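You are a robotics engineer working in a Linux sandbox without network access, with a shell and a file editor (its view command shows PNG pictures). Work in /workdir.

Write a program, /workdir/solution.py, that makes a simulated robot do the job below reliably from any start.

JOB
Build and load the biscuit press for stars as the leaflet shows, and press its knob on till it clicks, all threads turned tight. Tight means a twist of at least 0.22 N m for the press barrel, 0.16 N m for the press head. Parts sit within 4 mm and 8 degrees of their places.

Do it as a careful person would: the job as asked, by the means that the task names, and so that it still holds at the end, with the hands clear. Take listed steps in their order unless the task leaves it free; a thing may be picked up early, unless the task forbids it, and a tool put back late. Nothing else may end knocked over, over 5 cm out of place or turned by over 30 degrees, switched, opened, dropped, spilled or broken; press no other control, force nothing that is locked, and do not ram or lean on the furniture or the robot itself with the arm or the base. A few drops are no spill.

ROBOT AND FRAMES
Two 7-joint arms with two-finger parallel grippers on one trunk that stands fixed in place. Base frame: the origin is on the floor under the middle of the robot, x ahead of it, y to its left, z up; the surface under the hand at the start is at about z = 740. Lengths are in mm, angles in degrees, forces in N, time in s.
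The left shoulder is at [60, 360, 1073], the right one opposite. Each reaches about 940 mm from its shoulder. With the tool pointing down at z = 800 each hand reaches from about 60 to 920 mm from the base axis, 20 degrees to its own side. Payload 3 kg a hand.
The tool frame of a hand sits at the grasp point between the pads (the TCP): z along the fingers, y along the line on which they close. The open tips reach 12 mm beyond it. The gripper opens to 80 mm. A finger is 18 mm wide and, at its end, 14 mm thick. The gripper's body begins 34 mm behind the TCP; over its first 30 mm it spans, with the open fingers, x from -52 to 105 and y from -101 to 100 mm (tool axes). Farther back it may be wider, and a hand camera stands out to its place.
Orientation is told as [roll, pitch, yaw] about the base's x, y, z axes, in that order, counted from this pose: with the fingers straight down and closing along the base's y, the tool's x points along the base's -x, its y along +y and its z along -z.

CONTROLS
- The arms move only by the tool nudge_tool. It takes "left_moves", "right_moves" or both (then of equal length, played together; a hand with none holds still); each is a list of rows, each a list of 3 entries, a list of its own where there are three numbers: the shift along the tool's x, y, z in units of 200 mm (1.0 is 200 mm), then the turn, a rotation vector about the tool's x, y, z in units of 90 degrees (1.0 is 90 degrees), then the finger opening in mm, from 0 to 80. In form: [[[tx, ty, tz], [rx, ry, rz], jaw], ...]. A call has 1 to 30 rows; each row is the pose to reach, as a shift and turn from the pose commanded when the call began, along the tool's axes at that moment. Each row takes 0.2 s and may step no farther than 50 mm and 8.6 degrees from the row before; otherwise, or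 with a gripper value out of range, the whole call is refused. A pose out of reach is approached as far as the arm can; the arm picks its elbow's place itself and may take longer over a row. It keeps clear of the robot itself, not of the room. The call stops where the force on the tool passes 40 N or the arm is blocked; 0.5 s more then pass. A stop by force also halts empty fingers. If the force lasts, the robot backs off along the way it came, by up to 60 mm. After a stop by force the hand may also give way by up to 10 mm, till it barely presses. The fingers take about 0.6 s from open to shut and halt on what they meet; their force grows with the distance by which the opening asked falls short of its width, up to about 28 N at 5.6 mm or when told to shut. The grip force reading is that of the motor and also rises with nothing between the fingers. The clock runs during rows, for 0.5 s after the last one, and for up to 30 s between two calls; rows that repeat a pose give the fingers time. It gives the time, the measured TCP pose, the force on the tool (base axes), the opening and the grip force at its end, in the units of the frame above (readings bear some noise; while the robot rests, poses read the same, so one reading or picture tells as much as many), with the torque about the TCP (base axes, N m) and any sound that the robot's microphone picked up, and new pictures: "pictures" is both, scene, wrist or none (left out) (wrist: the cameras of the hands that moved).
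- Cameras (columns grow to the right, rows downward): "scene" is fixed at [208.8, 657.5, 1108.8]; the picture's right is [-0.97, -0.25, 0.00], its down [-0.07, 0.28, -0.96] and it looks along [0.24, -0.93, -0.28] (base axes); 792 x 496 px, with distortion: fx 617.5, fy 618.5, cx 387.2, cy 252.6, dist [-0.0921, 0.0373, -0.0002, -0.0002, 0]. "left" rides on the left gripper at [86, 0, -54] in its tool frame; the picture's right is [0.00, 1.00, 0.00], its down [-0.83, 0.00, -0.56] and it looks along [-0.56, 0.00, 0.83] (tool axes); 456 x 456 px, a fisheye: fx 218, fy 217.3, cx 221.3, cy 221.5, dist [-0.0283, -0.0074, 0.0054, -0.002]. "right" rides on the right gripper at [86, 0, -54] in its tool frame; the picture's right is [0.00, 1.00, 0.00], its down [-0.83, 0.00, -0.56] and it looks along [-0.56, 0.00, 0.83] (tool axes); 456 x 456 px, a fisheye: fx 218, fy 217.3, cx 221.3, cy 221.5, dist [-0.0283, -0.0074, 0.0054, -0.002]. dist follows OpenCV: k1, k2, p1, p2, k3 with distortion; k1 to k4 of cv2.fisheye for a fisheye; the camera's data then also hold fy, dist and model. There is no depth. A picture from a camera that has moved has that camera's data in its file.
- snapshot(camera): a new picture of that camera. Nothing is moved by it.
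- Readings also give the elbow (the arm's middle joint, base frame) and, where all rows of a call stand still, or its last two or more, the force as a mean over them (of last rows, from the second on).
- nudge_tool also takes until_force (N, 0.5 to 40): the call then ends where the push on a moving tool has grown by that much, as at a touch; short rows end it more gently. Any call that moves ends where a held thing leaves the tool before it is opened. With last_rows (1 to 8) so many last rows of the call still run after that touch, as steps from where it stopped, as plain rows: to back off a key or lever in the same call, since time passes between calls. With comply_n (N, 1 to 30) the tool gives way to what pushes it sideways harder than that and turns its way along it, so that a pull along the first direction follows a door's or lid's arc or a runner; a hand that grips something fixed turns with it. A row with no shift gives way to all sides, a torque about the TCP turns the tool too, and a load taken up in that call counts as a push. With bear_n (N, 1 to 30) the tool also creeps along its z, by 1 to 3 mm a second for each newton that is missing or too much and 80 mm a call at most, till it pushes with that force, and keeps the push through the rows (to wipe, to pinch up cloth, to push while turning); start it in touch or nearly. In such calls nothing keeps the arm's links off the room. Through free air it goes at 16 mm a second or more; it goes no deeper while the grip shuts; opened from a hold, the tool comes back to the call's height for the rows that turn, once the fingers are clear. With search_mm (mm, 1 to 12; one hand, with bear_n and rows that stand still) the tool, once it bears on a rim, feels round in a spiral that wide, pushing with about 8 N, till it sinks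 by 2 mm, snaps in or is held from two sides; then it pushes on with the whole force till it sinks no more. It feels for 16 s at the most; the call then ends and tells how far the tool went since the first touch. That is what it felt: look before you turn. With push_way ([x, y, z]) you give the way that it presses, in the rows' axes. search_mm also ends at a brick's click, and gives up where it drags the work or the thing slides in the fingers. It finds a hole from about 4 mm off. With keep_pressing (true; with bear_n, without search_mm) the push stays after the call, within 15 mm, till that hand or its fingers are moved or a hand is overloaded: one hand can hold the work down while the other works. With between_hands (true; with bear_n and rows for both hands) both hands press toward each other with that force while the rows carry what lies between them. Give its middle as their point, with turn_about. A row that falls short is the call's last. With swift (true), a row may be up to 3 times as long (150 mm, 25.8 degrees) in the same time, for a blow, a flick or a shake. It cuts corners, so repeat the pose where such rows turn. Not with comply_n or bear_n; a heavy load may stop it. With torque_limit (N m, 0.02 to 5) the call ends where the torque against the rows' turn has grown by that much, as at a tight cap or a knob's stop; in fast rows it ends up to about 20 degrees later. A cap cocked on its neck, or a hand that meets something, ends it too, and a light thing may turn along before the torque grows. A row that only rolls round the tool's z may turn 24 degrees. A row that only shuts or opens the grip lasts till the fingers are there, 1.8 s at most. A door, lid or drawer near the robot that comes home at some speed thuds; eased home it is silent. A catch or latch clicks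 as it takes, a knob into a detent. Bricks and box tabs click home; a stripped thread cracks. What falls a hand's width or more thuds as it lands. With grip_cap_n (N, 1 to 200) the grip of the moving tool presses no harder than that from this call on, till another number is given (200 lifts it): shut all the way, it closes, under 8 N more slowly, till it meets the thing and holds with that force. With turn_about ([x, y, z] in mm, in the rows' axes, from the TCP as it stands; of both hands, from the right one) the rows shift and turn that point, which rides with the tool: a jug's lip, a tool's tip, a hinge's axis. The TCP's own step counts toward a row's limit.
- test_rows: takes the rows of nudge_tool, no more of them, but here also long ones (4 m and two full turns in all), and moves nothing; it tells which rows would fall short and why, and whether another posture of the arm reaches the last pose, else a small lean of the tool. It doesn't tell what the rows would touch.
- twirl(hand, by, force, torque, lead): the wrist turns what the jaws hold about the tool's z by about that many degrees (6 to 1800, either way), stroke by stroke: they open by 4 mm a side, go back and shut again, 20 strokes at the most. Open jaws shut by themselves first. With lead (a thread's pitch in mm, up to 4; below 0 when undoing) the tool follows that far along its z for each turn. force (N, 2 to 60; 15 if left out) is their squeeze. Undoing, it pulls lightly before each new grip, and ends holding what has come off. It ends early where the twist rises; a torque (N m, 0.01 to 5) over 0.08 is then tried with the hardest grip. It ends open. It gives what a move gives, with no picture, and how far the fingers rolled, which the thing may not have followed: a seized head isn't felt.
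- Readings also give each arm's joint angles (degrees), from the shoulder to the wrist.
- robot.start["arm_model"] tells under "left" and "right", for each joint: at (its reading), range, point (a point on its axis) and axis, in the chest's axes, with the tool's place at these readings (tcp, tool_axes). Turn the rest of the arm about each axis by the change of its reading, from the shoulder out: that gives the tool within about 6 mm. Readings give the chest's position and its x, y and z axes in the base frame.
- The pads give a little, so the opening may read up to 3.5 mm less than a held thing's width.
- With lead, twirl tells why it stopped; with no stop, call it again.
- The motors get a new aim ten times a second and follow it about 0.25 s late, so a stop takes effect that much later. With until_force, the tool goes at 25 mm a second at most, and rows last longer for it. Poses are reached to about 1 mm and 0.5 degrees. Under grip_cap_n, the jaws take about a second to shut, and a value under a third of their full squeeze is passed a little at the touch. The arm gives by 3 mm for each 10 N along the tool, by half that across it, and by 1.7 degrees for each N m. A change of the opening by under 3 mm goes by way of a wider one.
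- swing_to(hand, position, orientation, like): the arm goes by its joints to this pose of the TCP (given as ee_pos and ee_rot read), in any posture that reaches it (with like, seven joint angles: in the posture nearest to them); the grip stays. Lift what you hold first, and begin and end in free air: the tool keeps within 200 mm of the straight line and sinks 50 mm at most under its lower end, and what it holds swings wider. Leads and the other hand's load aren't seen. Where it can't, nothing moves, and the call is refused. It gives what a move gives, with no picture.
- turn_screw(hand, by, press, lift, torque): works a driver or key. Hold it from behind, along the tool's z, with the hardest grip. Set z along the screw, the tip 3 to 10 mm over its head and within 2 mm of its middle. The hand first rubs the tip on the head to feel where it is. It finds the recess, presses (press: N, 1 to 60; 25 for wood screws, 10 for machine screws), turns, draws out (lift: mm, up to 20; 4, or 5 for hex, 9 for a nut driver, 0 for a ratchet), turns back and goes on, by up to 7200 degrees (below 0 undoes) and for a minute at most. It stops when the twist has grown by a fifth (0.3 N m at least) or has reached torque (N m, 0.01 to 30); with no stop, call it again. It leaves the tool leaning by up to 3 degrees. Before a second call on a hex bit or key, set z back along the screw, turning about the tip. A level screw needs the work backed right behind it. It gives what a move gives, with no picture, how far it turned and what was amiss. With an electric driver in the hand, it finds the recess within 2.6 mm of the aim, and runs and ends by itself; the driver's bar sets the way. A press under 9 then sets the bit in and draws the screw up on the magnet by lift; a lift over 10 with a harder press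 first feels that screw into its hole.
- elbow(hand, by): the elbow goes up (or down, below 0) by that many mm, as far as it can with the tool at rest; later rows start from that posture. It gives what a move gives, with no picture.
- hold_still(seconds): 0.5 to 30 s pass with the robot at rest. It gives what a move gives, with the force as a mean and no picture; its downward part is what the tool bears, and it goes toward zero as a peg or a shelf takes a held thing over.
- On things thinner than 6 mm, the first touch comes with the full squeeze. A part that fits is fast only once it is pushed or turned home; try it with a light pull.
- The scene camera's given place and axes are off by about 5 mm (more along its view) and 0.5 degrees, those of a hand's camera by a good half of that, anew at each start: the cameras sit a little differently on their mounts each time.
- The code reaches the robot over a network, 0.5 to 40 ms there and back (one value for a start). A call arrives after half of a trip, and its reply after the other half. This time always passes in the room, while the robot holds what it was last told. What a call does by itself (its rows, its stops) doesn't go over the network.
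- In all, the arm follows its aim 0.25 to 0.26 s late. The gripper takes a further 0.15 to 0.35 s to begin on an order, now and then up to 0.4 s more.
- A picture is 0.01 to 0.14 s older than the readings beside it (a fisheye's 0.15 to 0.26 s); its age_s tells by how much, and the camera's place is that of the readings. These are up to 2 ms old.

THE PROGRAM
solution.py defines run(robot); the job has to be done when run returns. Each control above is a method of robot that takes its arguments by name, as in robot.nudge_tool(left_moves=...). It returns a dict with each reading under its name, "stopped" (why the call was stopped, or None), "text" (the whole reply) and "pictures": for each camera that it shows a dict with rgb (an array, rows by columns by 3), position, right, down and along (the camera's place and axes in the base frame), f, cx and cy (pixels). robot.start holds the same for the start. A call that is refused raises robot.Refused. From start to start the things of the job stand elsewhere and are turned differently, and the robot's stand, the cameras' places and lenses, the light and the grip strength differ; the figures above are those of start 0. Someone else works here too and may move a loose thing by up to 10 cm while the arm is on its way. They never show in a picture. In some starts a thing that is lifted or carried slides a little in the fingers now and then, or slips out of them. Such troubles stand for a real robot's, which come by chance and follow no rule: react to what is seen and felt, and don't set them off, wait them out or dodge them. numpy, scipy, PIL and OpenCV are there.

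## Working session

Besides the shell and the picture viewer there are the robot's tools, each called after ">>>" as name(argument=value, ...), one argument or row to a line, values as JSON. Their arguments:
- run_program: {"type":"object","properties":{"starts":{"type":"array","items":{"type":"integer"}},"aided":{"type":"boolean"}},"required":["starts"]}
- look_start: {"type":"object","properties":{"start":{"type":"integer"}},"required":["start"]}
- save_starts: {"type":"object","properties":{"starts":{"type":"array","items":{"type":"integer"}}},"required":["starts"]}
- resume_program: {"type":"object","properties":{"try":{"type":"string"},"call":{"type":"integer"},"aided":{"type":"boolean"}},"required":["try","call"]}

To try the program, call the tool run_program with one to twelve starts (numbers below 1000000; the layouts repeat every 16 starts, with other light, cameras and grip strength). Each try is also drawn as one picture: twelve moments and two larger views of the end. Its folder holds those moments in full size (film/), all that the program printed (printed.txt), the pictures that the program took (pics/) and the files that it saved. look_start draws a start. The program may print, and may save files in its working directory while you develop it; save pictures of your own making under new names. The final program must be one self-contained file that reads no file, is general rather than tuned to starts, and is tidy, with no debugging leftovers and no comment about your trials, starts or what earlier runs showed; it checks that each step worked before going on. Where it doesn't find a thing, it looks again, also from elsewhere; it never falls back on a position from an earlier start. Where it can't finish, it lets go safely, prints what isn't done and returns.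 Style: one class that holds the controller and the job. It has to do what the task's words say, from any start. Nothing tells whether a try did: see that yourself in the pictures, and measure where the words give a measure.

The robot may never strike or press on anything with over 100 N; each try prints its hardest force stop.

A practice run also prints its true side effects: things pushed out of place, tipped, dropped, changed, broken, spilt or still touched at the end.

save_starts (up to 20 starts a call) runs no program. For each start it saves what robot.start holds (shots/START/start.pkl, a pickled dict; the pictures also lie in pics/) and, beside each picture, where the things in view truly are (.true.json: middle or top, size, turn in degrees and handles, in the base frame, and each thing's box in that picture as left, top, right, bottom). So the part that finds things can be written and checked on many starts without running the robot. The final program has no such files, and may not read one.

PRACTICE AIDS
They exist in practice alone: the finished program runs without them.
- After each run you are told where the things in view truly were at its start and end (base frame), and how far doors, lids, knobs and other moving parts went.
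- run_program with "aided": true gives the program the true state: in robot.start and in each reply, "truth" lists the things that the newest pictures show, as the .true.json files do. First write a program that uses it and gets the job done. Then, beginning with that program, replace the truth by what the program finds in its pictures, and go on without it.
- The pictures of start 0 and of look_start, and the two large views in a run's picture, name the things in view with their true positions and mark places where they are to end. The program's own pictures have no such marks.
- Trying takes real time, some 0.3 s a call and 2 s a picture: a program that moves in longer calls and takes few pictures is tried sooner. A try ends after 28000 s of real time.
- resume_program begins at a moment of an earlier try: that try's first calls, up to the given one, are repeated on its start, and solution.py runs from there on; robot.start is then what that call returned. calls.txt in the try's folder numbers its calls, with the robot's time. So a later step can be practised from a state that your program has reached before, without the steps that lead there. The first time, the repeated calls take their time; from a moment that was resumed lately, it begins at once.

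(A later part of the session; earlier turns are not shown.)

>>> run_program(
  starts=[0],
  aided=true,
)

```text
start 0: the program ran to its end; ended at 45 s after 51 calls; force stops 0; side effects: none; picture: runs/002_start0/film.png
truly, at the start (base frame, mm): nose ring middle [560.0, -15.0, 752.0], turned -135.0 degrees; star disc middle [389.0, 113.0, 761.0], turned 89.0 degrees; chilled green dough middle [353.0, -66.0, 760.0], turned -157.0 degrees; chilled pink dough middle [566.0, -98.0, 760.0], turned 84.0 degrees; press piston middle [427.0, -403.0, 798.0], turned -54.0 degrees; press barrel middle [628.0, -392.0, 795.0], turned -143.0 degrees; press head middle [441.0, -196.0, 753.0], turned -172.0 degrees; press knob middle [601.0, -174.0, 755.0], turned -96.0 degrees; parts board middle [480.0, -335.0, 745.0], turned -90.0 degrees; bar disc middle [569.0, 111.0, 761.0], turned 89.0 degrees; cross disc middle [479.0, 112.0, 761.0], turned 89.0 degrees; press leaflet middle [775.0, -92.0, 873.0], turned -91.0 degrees; disc board middle [480.0, 154.0, 749.0], turned -91.0 degrees
truly, at the end (base frame, mm): nose ring middle [560.0, -15.0, 752.0], turned -135.0 degrees; star disc middle [389.0, 113.0, 761.0], turned 89.0 degrees; chilled green dough middle [353.0, -66.0, 760.0], turned -157.0 degrees; chilled pink dough middle [566.0, -98.0, 760.0], turned 84.0 degrees; press piston middle [427.0, -403.0, 798.0], turned -54.0 degrees; press barrel middle [628.0, -392.0, 795.0], turned -143.0 degrees; press head middle [441.0, -196.0, 753.0], turned -172.0 degrees; press knob middle [601.0, -174.0, 755.0], turned -96.0 degrees; cross disc middle [479.0, 112.0, 761.0], turned 89.0 degrees; disc board middle [480.0, 154.0, 749.0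], turned -91.0 degrees; bar disc middle [569.0, 111.0, 761.0], turned 89.0 degrees; folded blue t-shirt middle [642.0, 671.0, 771.0], turned -89.0 degrees; folded navy t-shirt middle [645.0, 675.0, 750.0], turned -91.0 degrees; press leaflet middle [775.0, -92.0, 873.0], turned -91.0 degrees
rasp_force: 0.1
left_joint angles: [17.5, -14.5, -3.1, 138.5, -0.9, 55.9, 15.0]
left_elbow: [62.4, 363.6, 1401.7]
right_ee_pos: [600.7, -236.2, 856.8]
right_ee_rot: [0.4, -15.1, 0.2]
right_contact_force: [-0.2, 0.0, 0.6]
right_moment: [-0.02, 0.01, 0.0]
right_width: 79.9
right_grasp_force: 0.0
right_joint angles: [15.5, 18.5, -3.2, 136.1, -9.5, 10.7, 21.4]
right_elbow: [234.1, -316.9, 1346.5]
right joints allow a turn about the tool's z of: [150.0, -270.0]
chest position: [0.1, 0.1, 1073.1]
chest axes: [[1.0, -0.0001, 0.0], [0.0001, 1.0, -0.0001], [0.0, 0.0001, 1.0]]
20.0 right -> [ 560. -240.  950.] [559.9, -241.3, 949.8] [-0.3, -0.1, 0.0] None [-0.1, -0.5, -0.7]
21.5 right -> [ 628. -392.  930.] [625.7, -394.1, 930.1] [-0.3, 0.0, -0.3] None [-0.4, 0.1, -0.6]
22.4 right -> [ 648. -392.  890.] [649.4, -390.7, 889.8] [-0.4, 0.1, -0.4] None [0.8, -0.2, 1.0]
23.3 right -> [ 628. -392.  930.] [627.1, -392.1, 931.4] [-0.4, -0.1, -0.5] None [0.7, -0.1, 0.2]
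25.0 right -> [ 427. -403.  930.] [426.9, -402.9, 928.8] [-0.4, -0.3, -0.4] None [0.2, 0.6, 0.6]
25.9 right -> [ 447. -403.  887.] [445.0, -403.9, 885.8] [-0.4, 0.0, -0.4] None [-0.2, -0.1, 1.1]
26.9 right -> [ 427. -403.  930.] [427.7, -402.3, 930.3] [-0.4, -0.1, -0.5] None [0.4, -0.4, -1.6]
28.6 right -> [ 441. -196.  930.] [444.4, -198.1, 928.8] [-0.6, 0.0, -0.5] None [0.1, 0.0, 0.2]
29.9 right -> [ 461. -196.  806.] [459.6, -194.1, 807.1] [-0.4, 0.0, -0.5] None [-0.1, 0.5, 0.9]
31.2 right -> [ 441. -196.  930.] [440.0, -194.2, 930.0] [-0.4, -0.1, -0.4] None [0.2, 0.4, 0.6]
32.7 right -> [ 601. -174.  930.] [601.1, -175.8, 931.0] [-0.5, 0.1, -0.4] None [0.6, 0.4, 0.1]
34.0 right -> [ 621. -174.  810.] [620.2, -172.0, 810.5] [-0.4, -0.1, -0.4] None [0.6, 0.5, 1.2]
35.3 right -> [ 601. -174.  930.] [601.5, -173.7, 928.2] [-0.4, -0.1, -0.5] None [-0.3, 0.0, -0.4]
36.8 right -> [560. -15. 930.] [561.5, -16.9, 930.2] [-0.6, -0.1, -0.5] None [0.8, 0.1, -0.4]
38.1 right -> [580. -15. 804.] [579.5, -15.0, 804.3] [-0.4, 0.0, -0.4] None [-0.9, 0.4, 1.1]
39.4 right -> [560. -15. 930.] [558.5, -15.1, 931.4] [-0.4, -0.1, -0.4] None [0.9, 0.1, -0.7]
40.9 left -> [ 500.  420. 1045.] [501.9, 422.9, 1043.3] [-0.2, 0.1, 0.0] None [-0.5, 0.0, -0.5]
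42.6 right -> [389. 113. 930.] [386.4, 110.9, 926.8] [-0.5, -0.2, -0.5] None [0.1, 0.2, 0.5]
43.9 right -> [409. 113. 804.] [410.5, 115.1, 805.7] [-0.4, 0.0, -0.4] None [1.1, -1.1, 1.1]
45.3 right -> [389. 113. 930.] [390.5, 114.4, 929.0] [-0.4, -0.1, -0.4] None [0.2, -0.7, -0.7]
```

```bash
cd /workdir; ls runs/002_start0 runs/002_start0/pics; cat runs/002_start0/calls.txt | head -8; cat > tmp/mont.py <<'EOF'
import sys
from PIL import Image
def mont(files,out,cols=3,scale=1.0,rot=0,crop=None):
    ims=[Image.open(f).convert('RGB') for f in files]
    if crop: ims=[i.crop(crop) for i in ims]
    ims=[i.rotate(rot).resize((int(i.width*scale),int(i.height*scale)),Image.BICUBIC) for i in ims]
    w=max(i.width for i in ims);h=max(i.height for i in ims)
    W=Image.new('RGB',(w*min(cols,len(ims)),h*((len(ims)+cols-1)//cols)))
    for k,i in enumerate(ims): W.paste(i,((k%cols)*w,(k//cols)*h))
    W.save(out)
EOF
python3 -c "
import sys,glob; sys.path.insert(0,'tmp')
from mont import mont
f=sorted(glob.glob('runs/002_start0/pics/*right.png'));print(f)
f=[x for x in f if '000' not in x.split('/')[-1]]
mont(f[:10],'tmp/a.png',cols=5,rot=180,scale=0.8)
mont(f[10:],'tmp/b.png',cols=3,rot=180,scale=1.2)
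"
```

```text
runs/002_start0:
calls.txt
film
film.png
pics
printed.txt
solution.py

runs/002_start0/pics:
000_left.json
000_left.png
000_right.json
000_right.png
000_scene.json
000_scene.png
004_right.json
004_right.png
007_right.json
007_right.png
009_right.json
009_right.png
011_right.json
011_right.png
013_right.json
013_right.png
018_right.json
018_right.png
020_right.json
020_right.png
022_right.json
022_right.png
025_right.json
025_right.png
027_right.json
027_right.png
033_right.json
033_right.png
037_right.json
037_right.png
042_right.json
042_right.png
047_right.json
047_right.png
052_right.json
052_right.png
058_right.json
058_right.png
1 1.8 s nudge_tool
2 3.6 s nudge_tool
3 4.4 s nudge_tool
4 4.4 s snapshot
5 5.3 s nudge_tool
6 5.3 s snapshot
7 6.4 s nudge_tool
8 6.4 s snapshot
['runs/002_start0/pics/000_right.png', 'runs/002_start0/pics/004_right.png', 'runs/002_start0/pics/007_right.png', 'runs/002_start0/pics/009_right.png', 'runs/002_start0/pics/011_right.png', 'runs/002_start0/pics/013_right.png', 'runs/002_start0/pics/018_right.png', 'runs/002_start0/pics/020_right.png', 'runs/002_start0/pics/022_right.png', 'runs/002_start0/pics/025_right.png', 'runs/002_start0/pics/027_right.png', 'runs/002_start0/pics/033_right.png', 'runs/002_start0/pics/037_right.png', 'runs/002_start0/pics/042_right.png', 'runs/002_start0/pics/047_right.png', 'runs/002_start0/pics/052_right.png', 'runs/002_start0/pics/058_right.png']
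```

View /workdir/tmp/a.png

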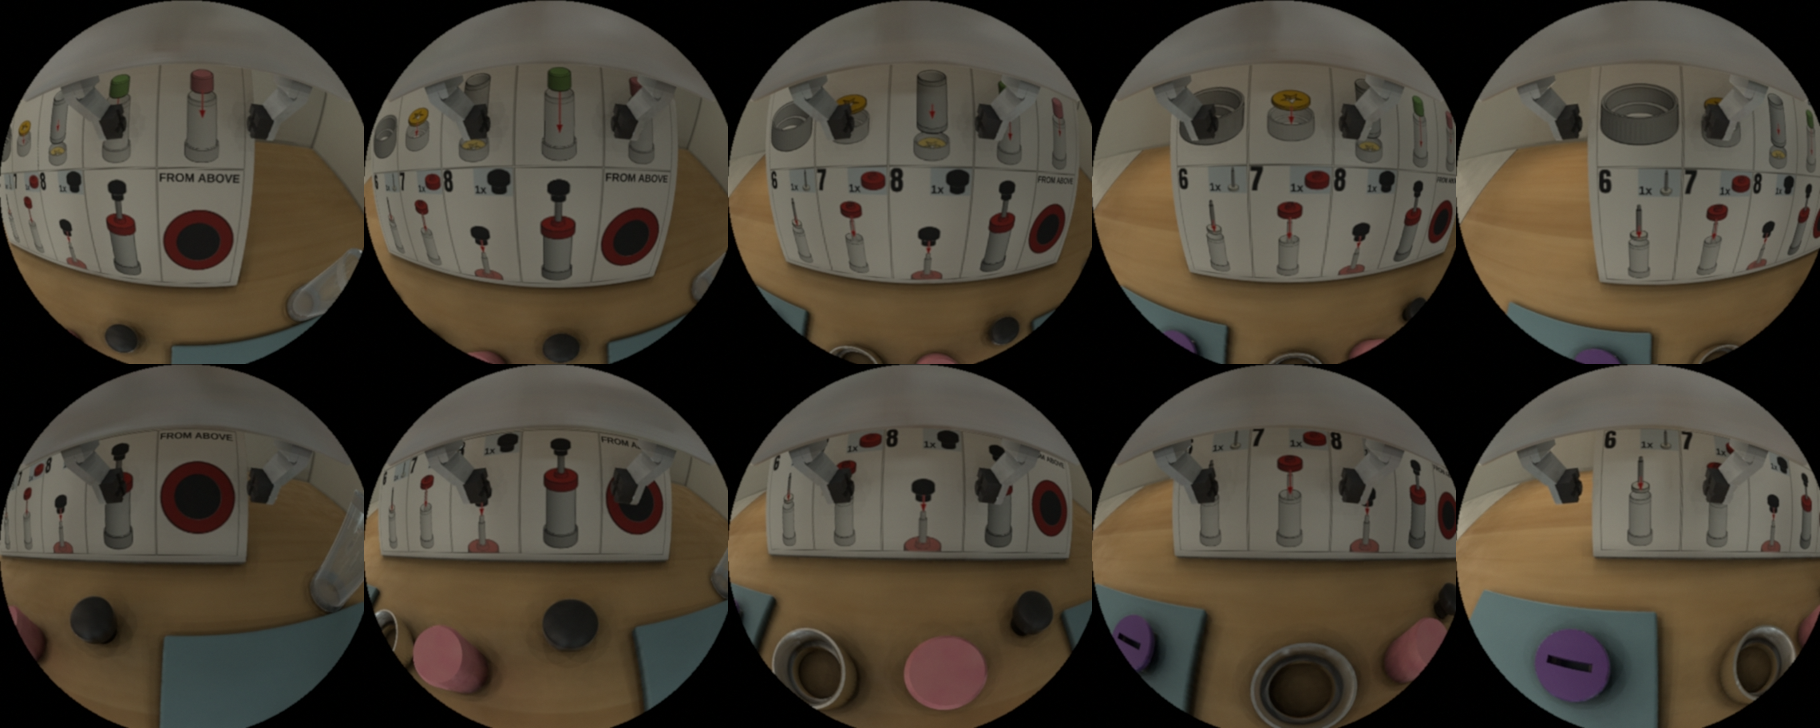

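View /workdir/tmp/b.png

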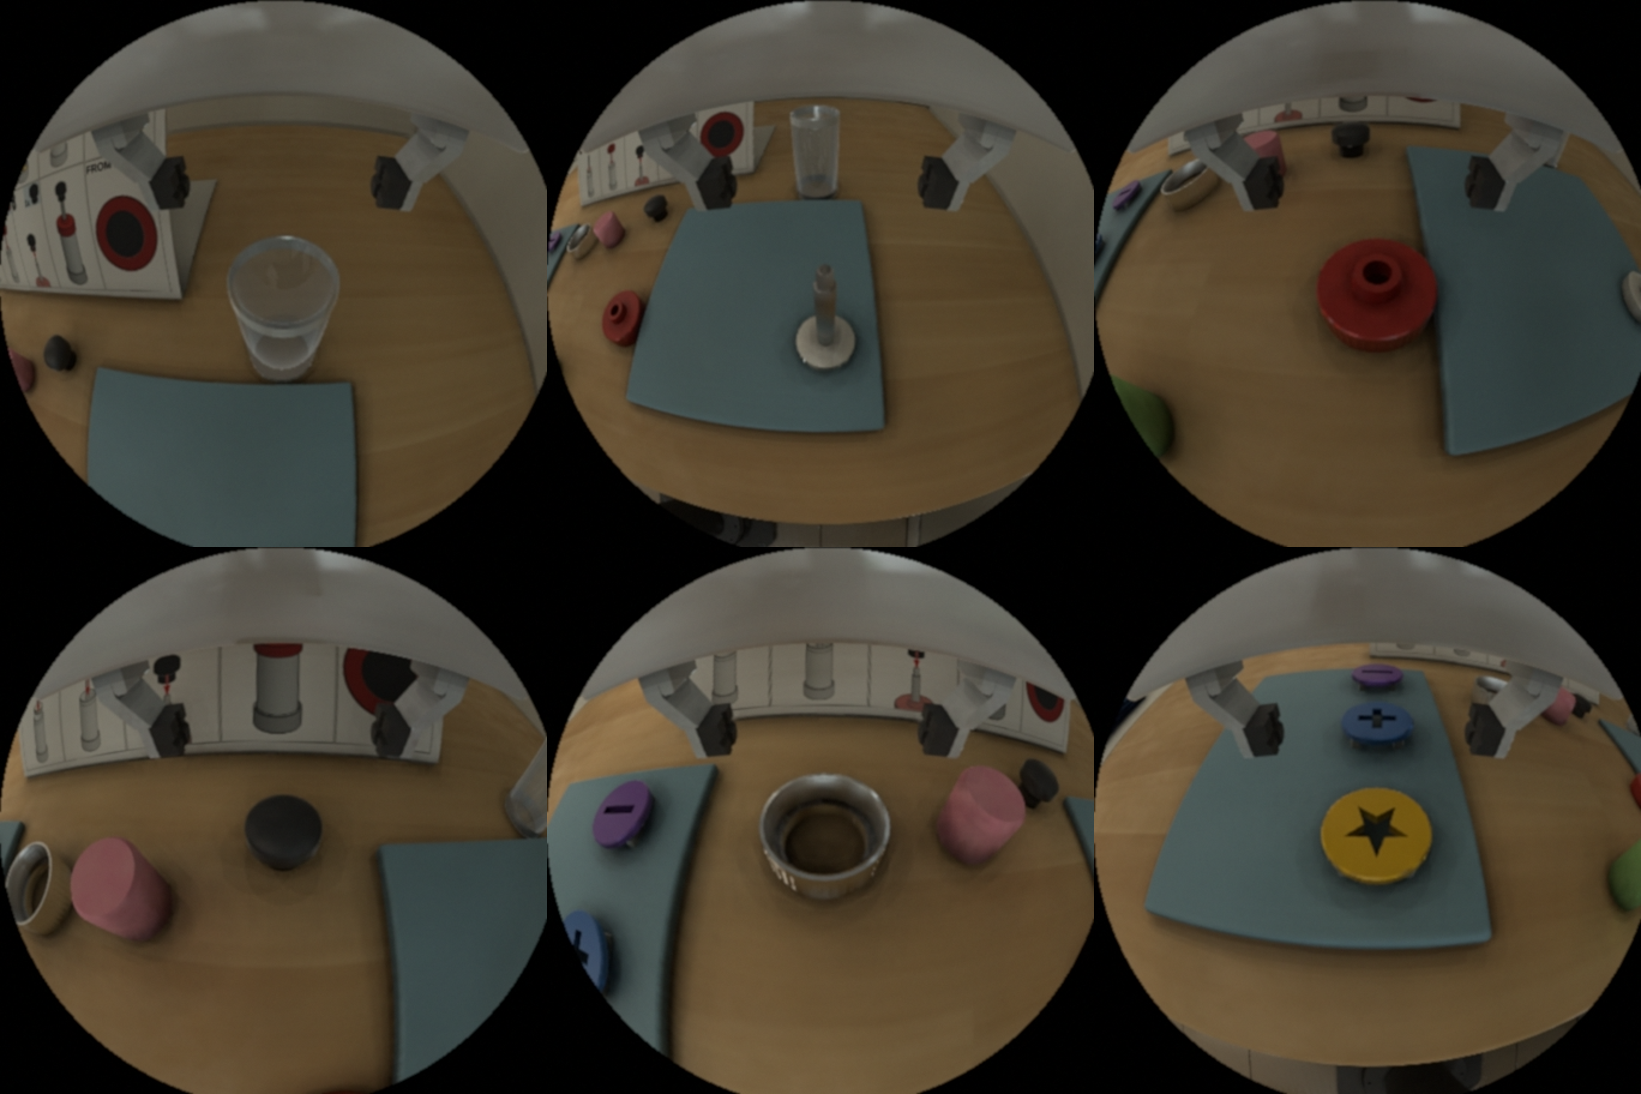

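```bash
cd /workdir; python3 -c "
from PIL import Image, ImageOps
import numpy as np
def c(n,box,s=5):
    i=Image.open(f'runs/002_start0/pics/{n:03d}_right.png').convert('RGB').rotate(180).crop(box)
    a=np.array(i).astype(float); a=np.clip(a*1.7,0,255)
    i=Image.fromarray(a.astype('uint8'))
    return i.resize((i.width*s,i.height*s),Image.LANCZOS)
ims=[c(13,(175,80,285,210),3),c(11,(190,80,300,210),3),c(9,(200,80,310,210),3),c(7,(190,80,300,210),3),c(4,(195,80,305,210),3),
c(27,(175,80,285,240),3),c(25,(190,80,300,240),3),c(22,(190,80,300,240),3),c(20,(190,80,300,240),3),c(18,(195,80,305,240),3)]
W=Image.new('RGB',(330*5,390+480))
for k,i in enumerate(ims): W.paste(i,((k%5)*330,(k//5)*390))
W.save('tmp/a.png')
ims=[c(33,(170,185,300,325),4),c(37,(170,185,300,325),4),c(42,(170,175,300,315),4),c(47,(170,175,300,315),4),c(52,(170,175,300,315),4),c(37,(160,60,290,200),4)]
W=Image.new('RGB',(520*3,560*2))
for k,i in enumerate(ims): W.paste(i,((k%3)*520,(k//3)*560))
W.save('tmp/b.png')
"
```

```text
(no output)
```

View /workdir/tmp/a.png

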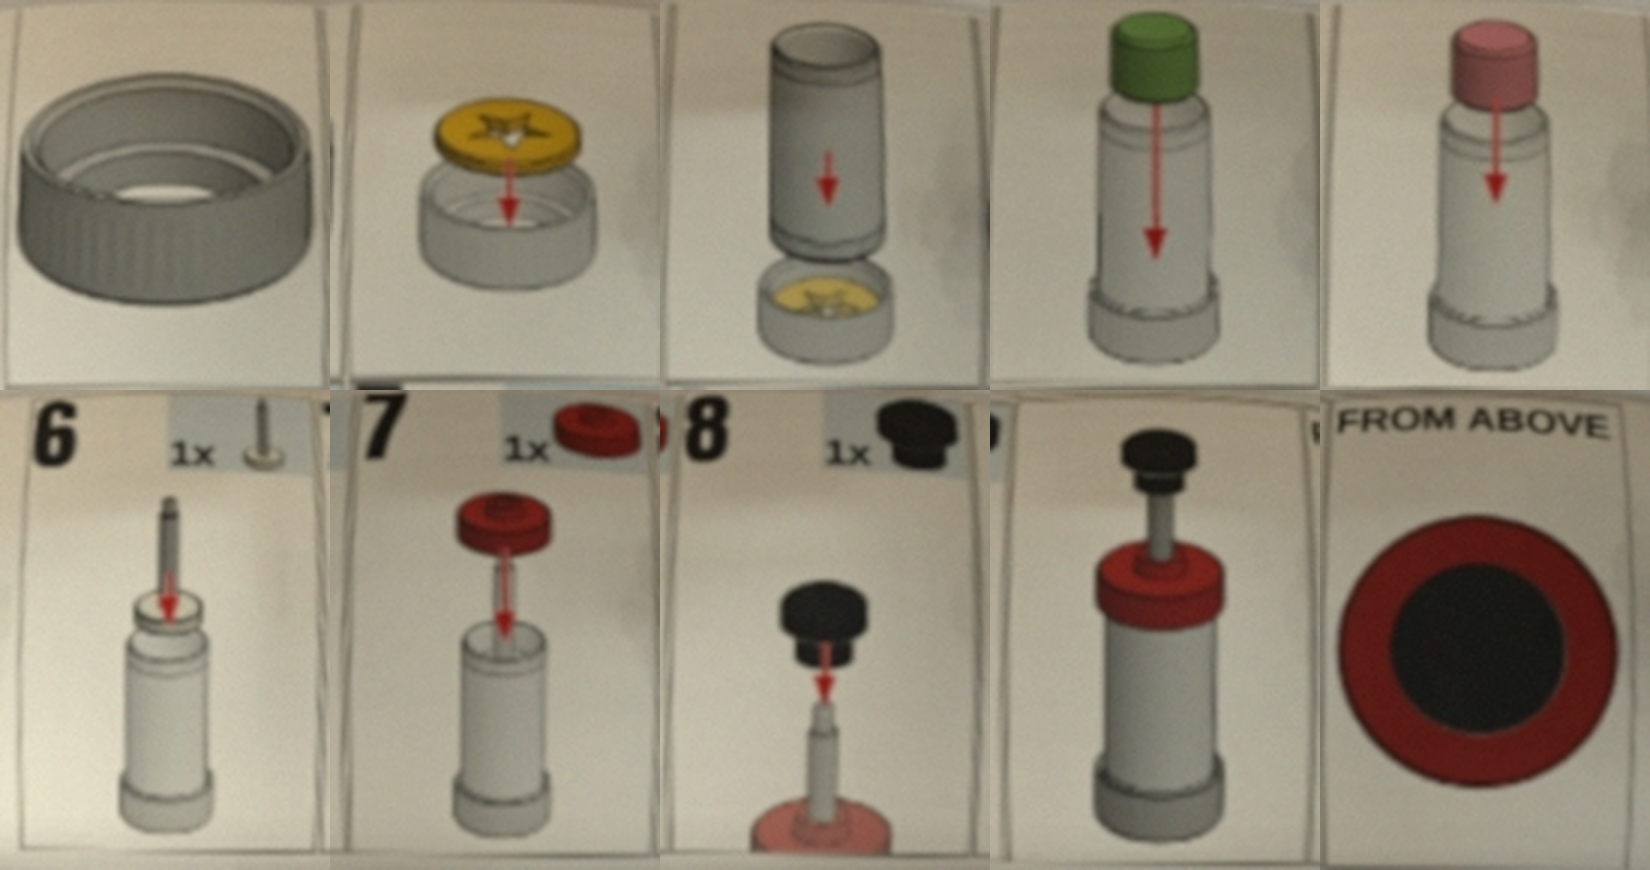

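View /workdir/tmp/b.png

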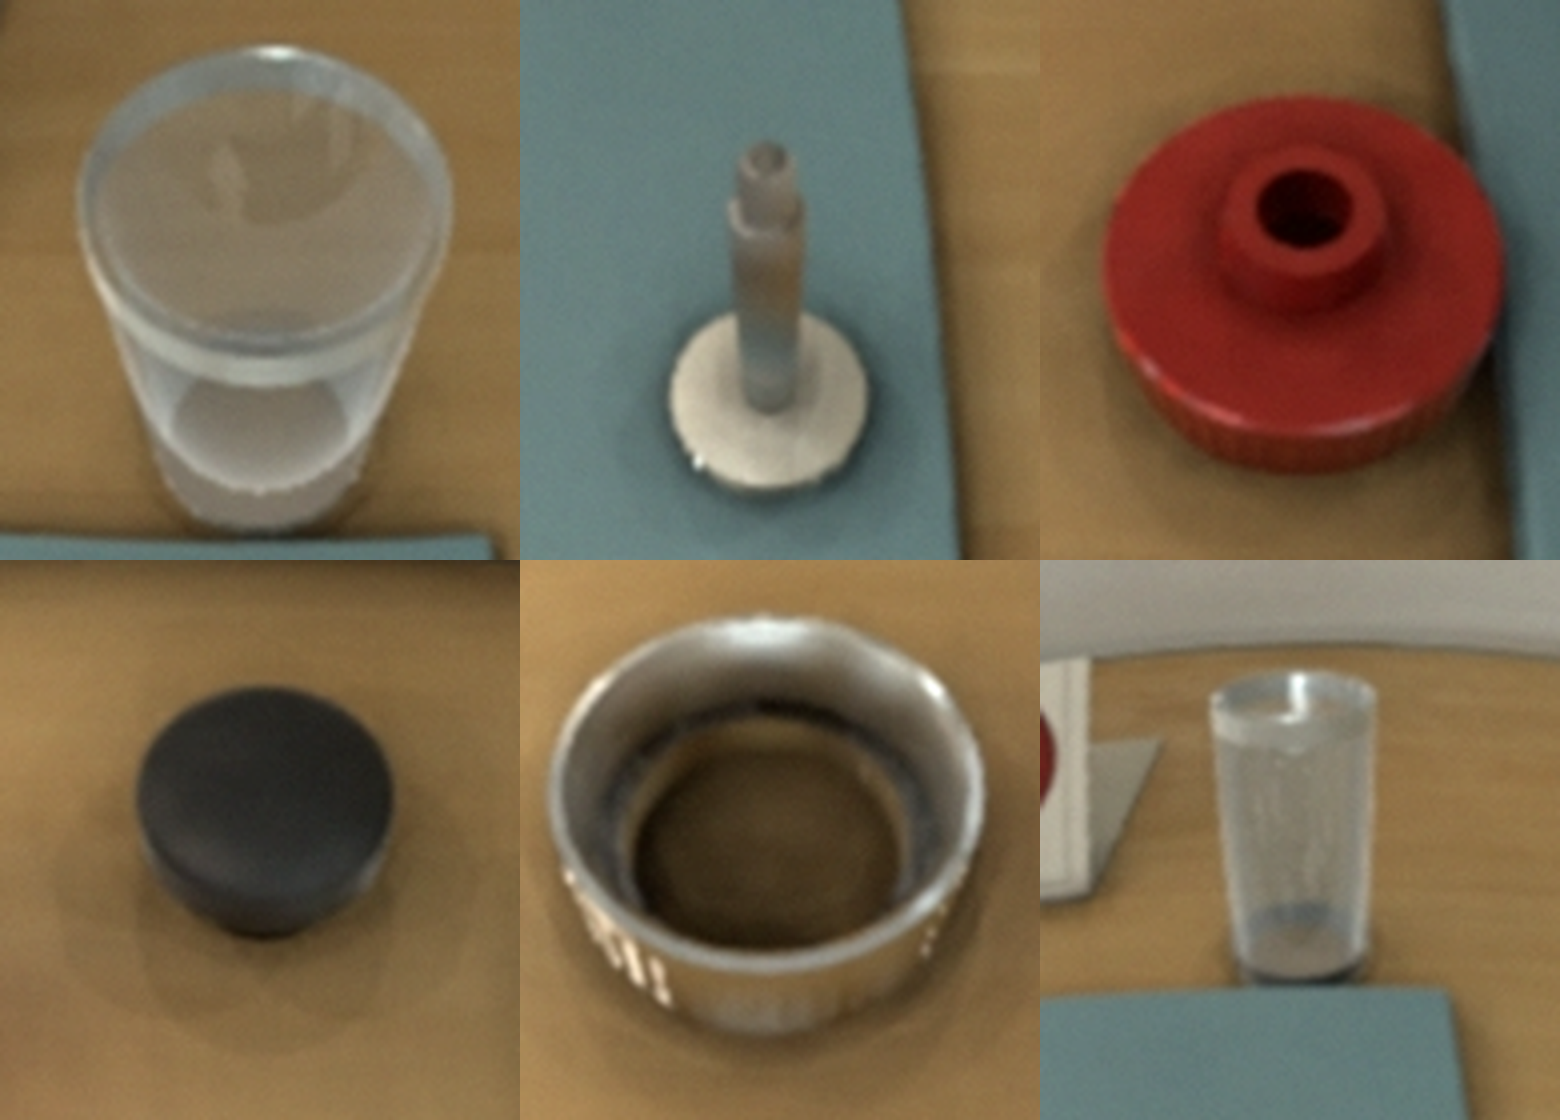

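```bash
cd /workdir; cat > solution.py <<'EOF'
import numpy as np, json
from scipy.spatial.transform import Rotation as Rot
R0=np.diag([-1.,1,-1])
def ori(r=0,p=0,y=0): return Rot.from_euler('xyz',[r,p,y],degrees=True).as_matrix()@R0
class B:
    def __init__(s,robot):
        s.r=robot; s.last=robot.start; s.jaw={'left':80,'right':80}
        s.cmd={h:s.pose(h) for h in s.jaw}
    def pose(s,h): return np.array(s.last[h+'_ee_pos'],float), ori(*s.last[h+'_ee_rot'])
    def rep(s,h,tag):
        p,R=s.pose(h); pc,Rc=s.cmd[h]
        print(tag,s.last['time'],np.round(pc,1),'err',np.round(p-pc,1),np.round(Rot.from_matrix(R@Rc.T).as_rotvec(degrees=True),2),s.last['stopped'],s.last[h+'_contact_force'],s.last[h+'_moment'])
    def move(s,h,p=None,R=None,jaw=None,step=40,pic='none',rest=0,**kw):
        p0,Ra=s.cmd[h]
        p=p0 if p is None else np.array(p,float); R=Ra if R is None else R
        if jaw is not None: s.jaw[h]=jaw
        d=Ra.T@(p-p0); w=Rot.from_matrix(Ra.T@R).as_rotvec(degrees=True)
        n=max(1,int(np.ceil(max(np.linalg.norm(d)/step,np.linalg.norm(w)/8))))
        rows=[[list(d*(i+1)/n/200),list(w*(i+1)/n/90),s.jaw[h]] for i in range(n)]
        rows+=rows[-1:]*rest
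        s.last=s.r.nudge_tool(**{h+'_moves':rows},pictures=pic,**kw)
        s.cmd[h]=(p,R)
        s.rep(h,'mv')
        return s.last
    def hold(s,h,t=0.5):
        s.last=s.r.hold_still(seconds=t); s.rep(h,'   hold')
def run(robot):
    b=B(robot); h='right'
    for p in ([600,-200,950],[450,-300,950],[450,-300,900],[452,-300,900],[454,-300,900],[454,-301,900],[454,-302,900],[454,-303,900],[454,-303,899],[454,-303,898],[454,-303,897],[454,-303,896],[454,-302,896],[454,-301,896],[454,-300,896]):
        b.move(h,p); b.hold(h); b.hold(h,2)
    for y in (45,90,0,-90,0):
        b.move(h,R=ori(0,0,y)); b.hold(h); b.hold(h,2)
    b.move(h,[500,-250,950],rest=3); b.hold(h)
    b.move(h,[500,-350,900],step=15); b.hold(h)
    print(b.last['text'])
    print(robot.test_rows(right_moves=[[[0,0,0],[0,1,0],80]]))
    print(robot.test_rows(right_moves=[[[0,0,0],[0,-0.5,0],80],[[0,0,0],[0,-1,0],80],[[-3,0,0],[0,-1,0],80]]))
    b.move(h,[500,-350,800]); 
    b.move(h,[500,-350,750],jaw=0,until_force=3); print(b.last['text']); b.hold(h); b.hold(h,2)
    b.cmd[h]=b.pose(h)
    b.move(h,b.cmd[h][0]); b.hold(h)
    b.move(h,b.cmd[h][0]+[0,0,-1]); b.hold(h)
    b.move(h,b.cmd[h][0]+[0,0,-1]); b.hold(h)
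    b.move(h,b.cmd[h][0]+[0,0,-1]); b.hold(h)
    b.move(h,b.cmd[h][0]+[0,0,-1]); b.hold(h)
    b.move(h,b.cmd[h][0]+[0,0,20]); b.hold(h)
    b.move(h,b.cmd[h][0]+[0,0,-30],bear_n=5);print(b.last['text']); b.hold(h)
EOF
```

```text
(no output)
```

>>> run_program(
  starts=[0],
)

```text
start 0: the program ran to its end; ended at 120 s after 84 calls; force stops 2, the hardest at 69 N; side effects: press board b is still touched; picture: runs/003_start0/film.png
truly, at the start (base frame, mm): nose ring middle [560.0, -15.0, 752.0], turned -135.0 degrees; star disc middle [389.0, 113.0, 761.0], turned 89.0 degrees; chilled green dough middle [353.0, -66.0, 760.0], turned -157.0 degrees; chilled pink dough middle [566.0, -98.0, 760.0], turned 84.0 degrees; press piston middle [427.0, -403.0, 798.0], turned -54.0 degrees; press barrel middle [628.0, -392.0, 795.0], turned -143.0 degrees; press head middle [441.0, -196.0, 753.0], turned -172.0 degrees; press knob middle [601.0, -174.0, 755.0], turned -96.0 degrees; parts board middle [480.0, -335.0, 745.0], turned -90.0 degrees; bar disc middle [569.0, 111.0, 761.0], turned 89.0 degrees; cross disc middle [479.0, 112.0, 761.0], turned 89.0 degrees; press leaflet middle [775.0, -92.0, 873.0], turned -91.0 degrees; disc board middle [480.0, 154.0, 749.0], turned -91.0 degrees
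truly, at the end (base frame, mm): nose ring middle [560.0, -15.0, 752.0], turned -135.0 degrees; star disc middle [389.0, 113.0, 761.0], turned 89.0 degrees; chilled green dough middle [353.0, -66.0, 760.0], turned -157.0 degrees; chilled pink dough middle [566.0, -98.0, 760.0], turned 84.0 degrees; press piston middle [423.0, -404.0, 798.0], turned -54.0 degrees; press barrel middle [628.0, -392.0, 795.0], turned -143.0 degrees; press head middle [441.0, -196.0, 753.0], turned -172.0 degrees; press knob middle [601.0, -174.0, 755.0], turned -96.0 degrees; parts board middle [474.0, -336.0, 745.0], turned -90.0 degrees; bar disc middle [569.0, 111.0, 761.0], turned 89.0 degrees; cross disc middle [479.0, 112.0, 761.0], turned 89.0 degrees; press leaflet middle [775.0, -92.0, 873.0], turned -91.0 degrees; disc board middle [480.0, 154.0, 749.0], turned -91.0 degrees
.4, 1.2] [-0.02, -0.01, 0.02]
mv 109.9 [ 501.8 -349.2  761.1] err [-0.2 -0.1  1. ] [ 0.  -0.1 -0. ] None [2.0, 0.9, 2.9] [-0.01, -0.03, -0.02]
   hold 110.9 [ 501.8 -349.2  761.1] err [-0.5 -0.2  1. ] [ 0.  -0.1 -0. ] None [1.9, 0.0, 2.9] [-0.01, -0.03, 0.03]
mv 111.6 [ 501.8 -349.2  760.1] err [-0.5 -0.2  2. ] [-0.1 -0.1  0. ] None [-1.6, -0.4, 6.2] [-0.06, -0.01, -0.02]
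   hold 112.6 [ 501.8 -349.2  760.1] err [-0.5 -0.2  2. ] [-0.1 -0.1  0. ] None [-0.1, 0.6, 5.7] [-0.01, -0.01, 0.03]
mv 113.3 [ 501.8 -349.2  759.1] err [-0.5 -0.2  3. ] [-0.1 -0.1  0. ] None [-1.0, -0.2, 7.9] [-0.01, -0.03, 0.0]
   hold 114.3 [ 501.8 -349.2  759.1] err [-0.5 -0.2  3. ] [-0.1 -0.1  0. ] None [-1.0, 0.7, 7.9] [-0.05, 0.01, 0.03]
mv 115.0 [ 501.8 -349.2  758.1] err [-0.2 -0.1  4. ] [-0.1 -0.1  0. ] None [-5.5, -1.0, 16.0] [-0.05, 0.06, 0.05]
   hold 116.0 [ 501.8 -349.2  758.1] err [-0.2 -0.1  4. ] [-0.1 -0.1  0. ] None [-4.4, -0.2, 14.2] [-0.04, 0.04, 0.02]
mv 116.7 [ 501.8 -349.2  778.1] err [ 0.6  0.3 -2. ] [0. 0. 0.] None [-0.3, -1.6, -0.8] [0.0, 0.01, 0.0]
   hold 117.7 [ 501.8 -349.2  778.1] err [ 0.6  0.1 -1. ] [0. 0. 0.] None [-0.1, 0.5, 0.8] [0.0, -0.01, -0.02]
mv 118.6 [ 501.8 -349.2  748.1] err [ 1.  -0.4 14.3] [-0.   0.2 -0.1] stopped in row 1 (right hand): the force on the tool passed its limit at 69 N (the readings are from after the stop); the commanded pose is now the measured one [-0.4, 0.0, -0.7] [-0.01, -0.05, -0.03]
time: 118.6
left_ee_pos: [570.6, 39.1, 1045.0]
left_ee_rot: [0.0, 0.0, 0.0]
left_contact_force: [1.0, 0.4, -0.6]
left_moment: [-0.01, 0.05, -0.03]
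left_width: 80.2
left_grasp_force: 0.0
left_joint angles: [27.1, 10.7, 5.3, 108.7, -1.1, 60.6, 33.0]
left_elbow: [180.9, 292.1, 1369.1]
right_ee_pos: [502.8, -349.6, 762.4]
right_ee_rot: [0.1, 0.3, 0.0]
right_contact_force: [-0.4, 0.0, -0.7]
right_moment: [-0.01, -0.05, -0.03]
right_width: 0.1
right_grasp_force: 0.2
right_joint angles: [0.7, 23.2, 0.5, 145.6, -0.8, 11.4, 1.9]
right_elbow: [260.5, -354.7, 1330.1]
right joints allow a turn about the tool's z of: [160.0, -260.0]
chest position: [0.4, -0.1, 1073.1]
chest axes: [[1.0, -0.0002, -0.0004], [0.0002, 1.0, 0.0001], [0.0004, -0.0001, 1.0]]
stops so far: 2, the hardest at 69 N
stopped in row 1 (right hand): the force on the tool passed its limit at 69 N (the readings are from after the stop); the commanded pose is now the measured one
   hold 119.6 [ 501.8 -349.2  748.1] err [ 0.8 -0.4 14.1] [0. 0. 0.] None [-0.2, -0.4, 0.6] [0.05, 0.02, 0.0]
```

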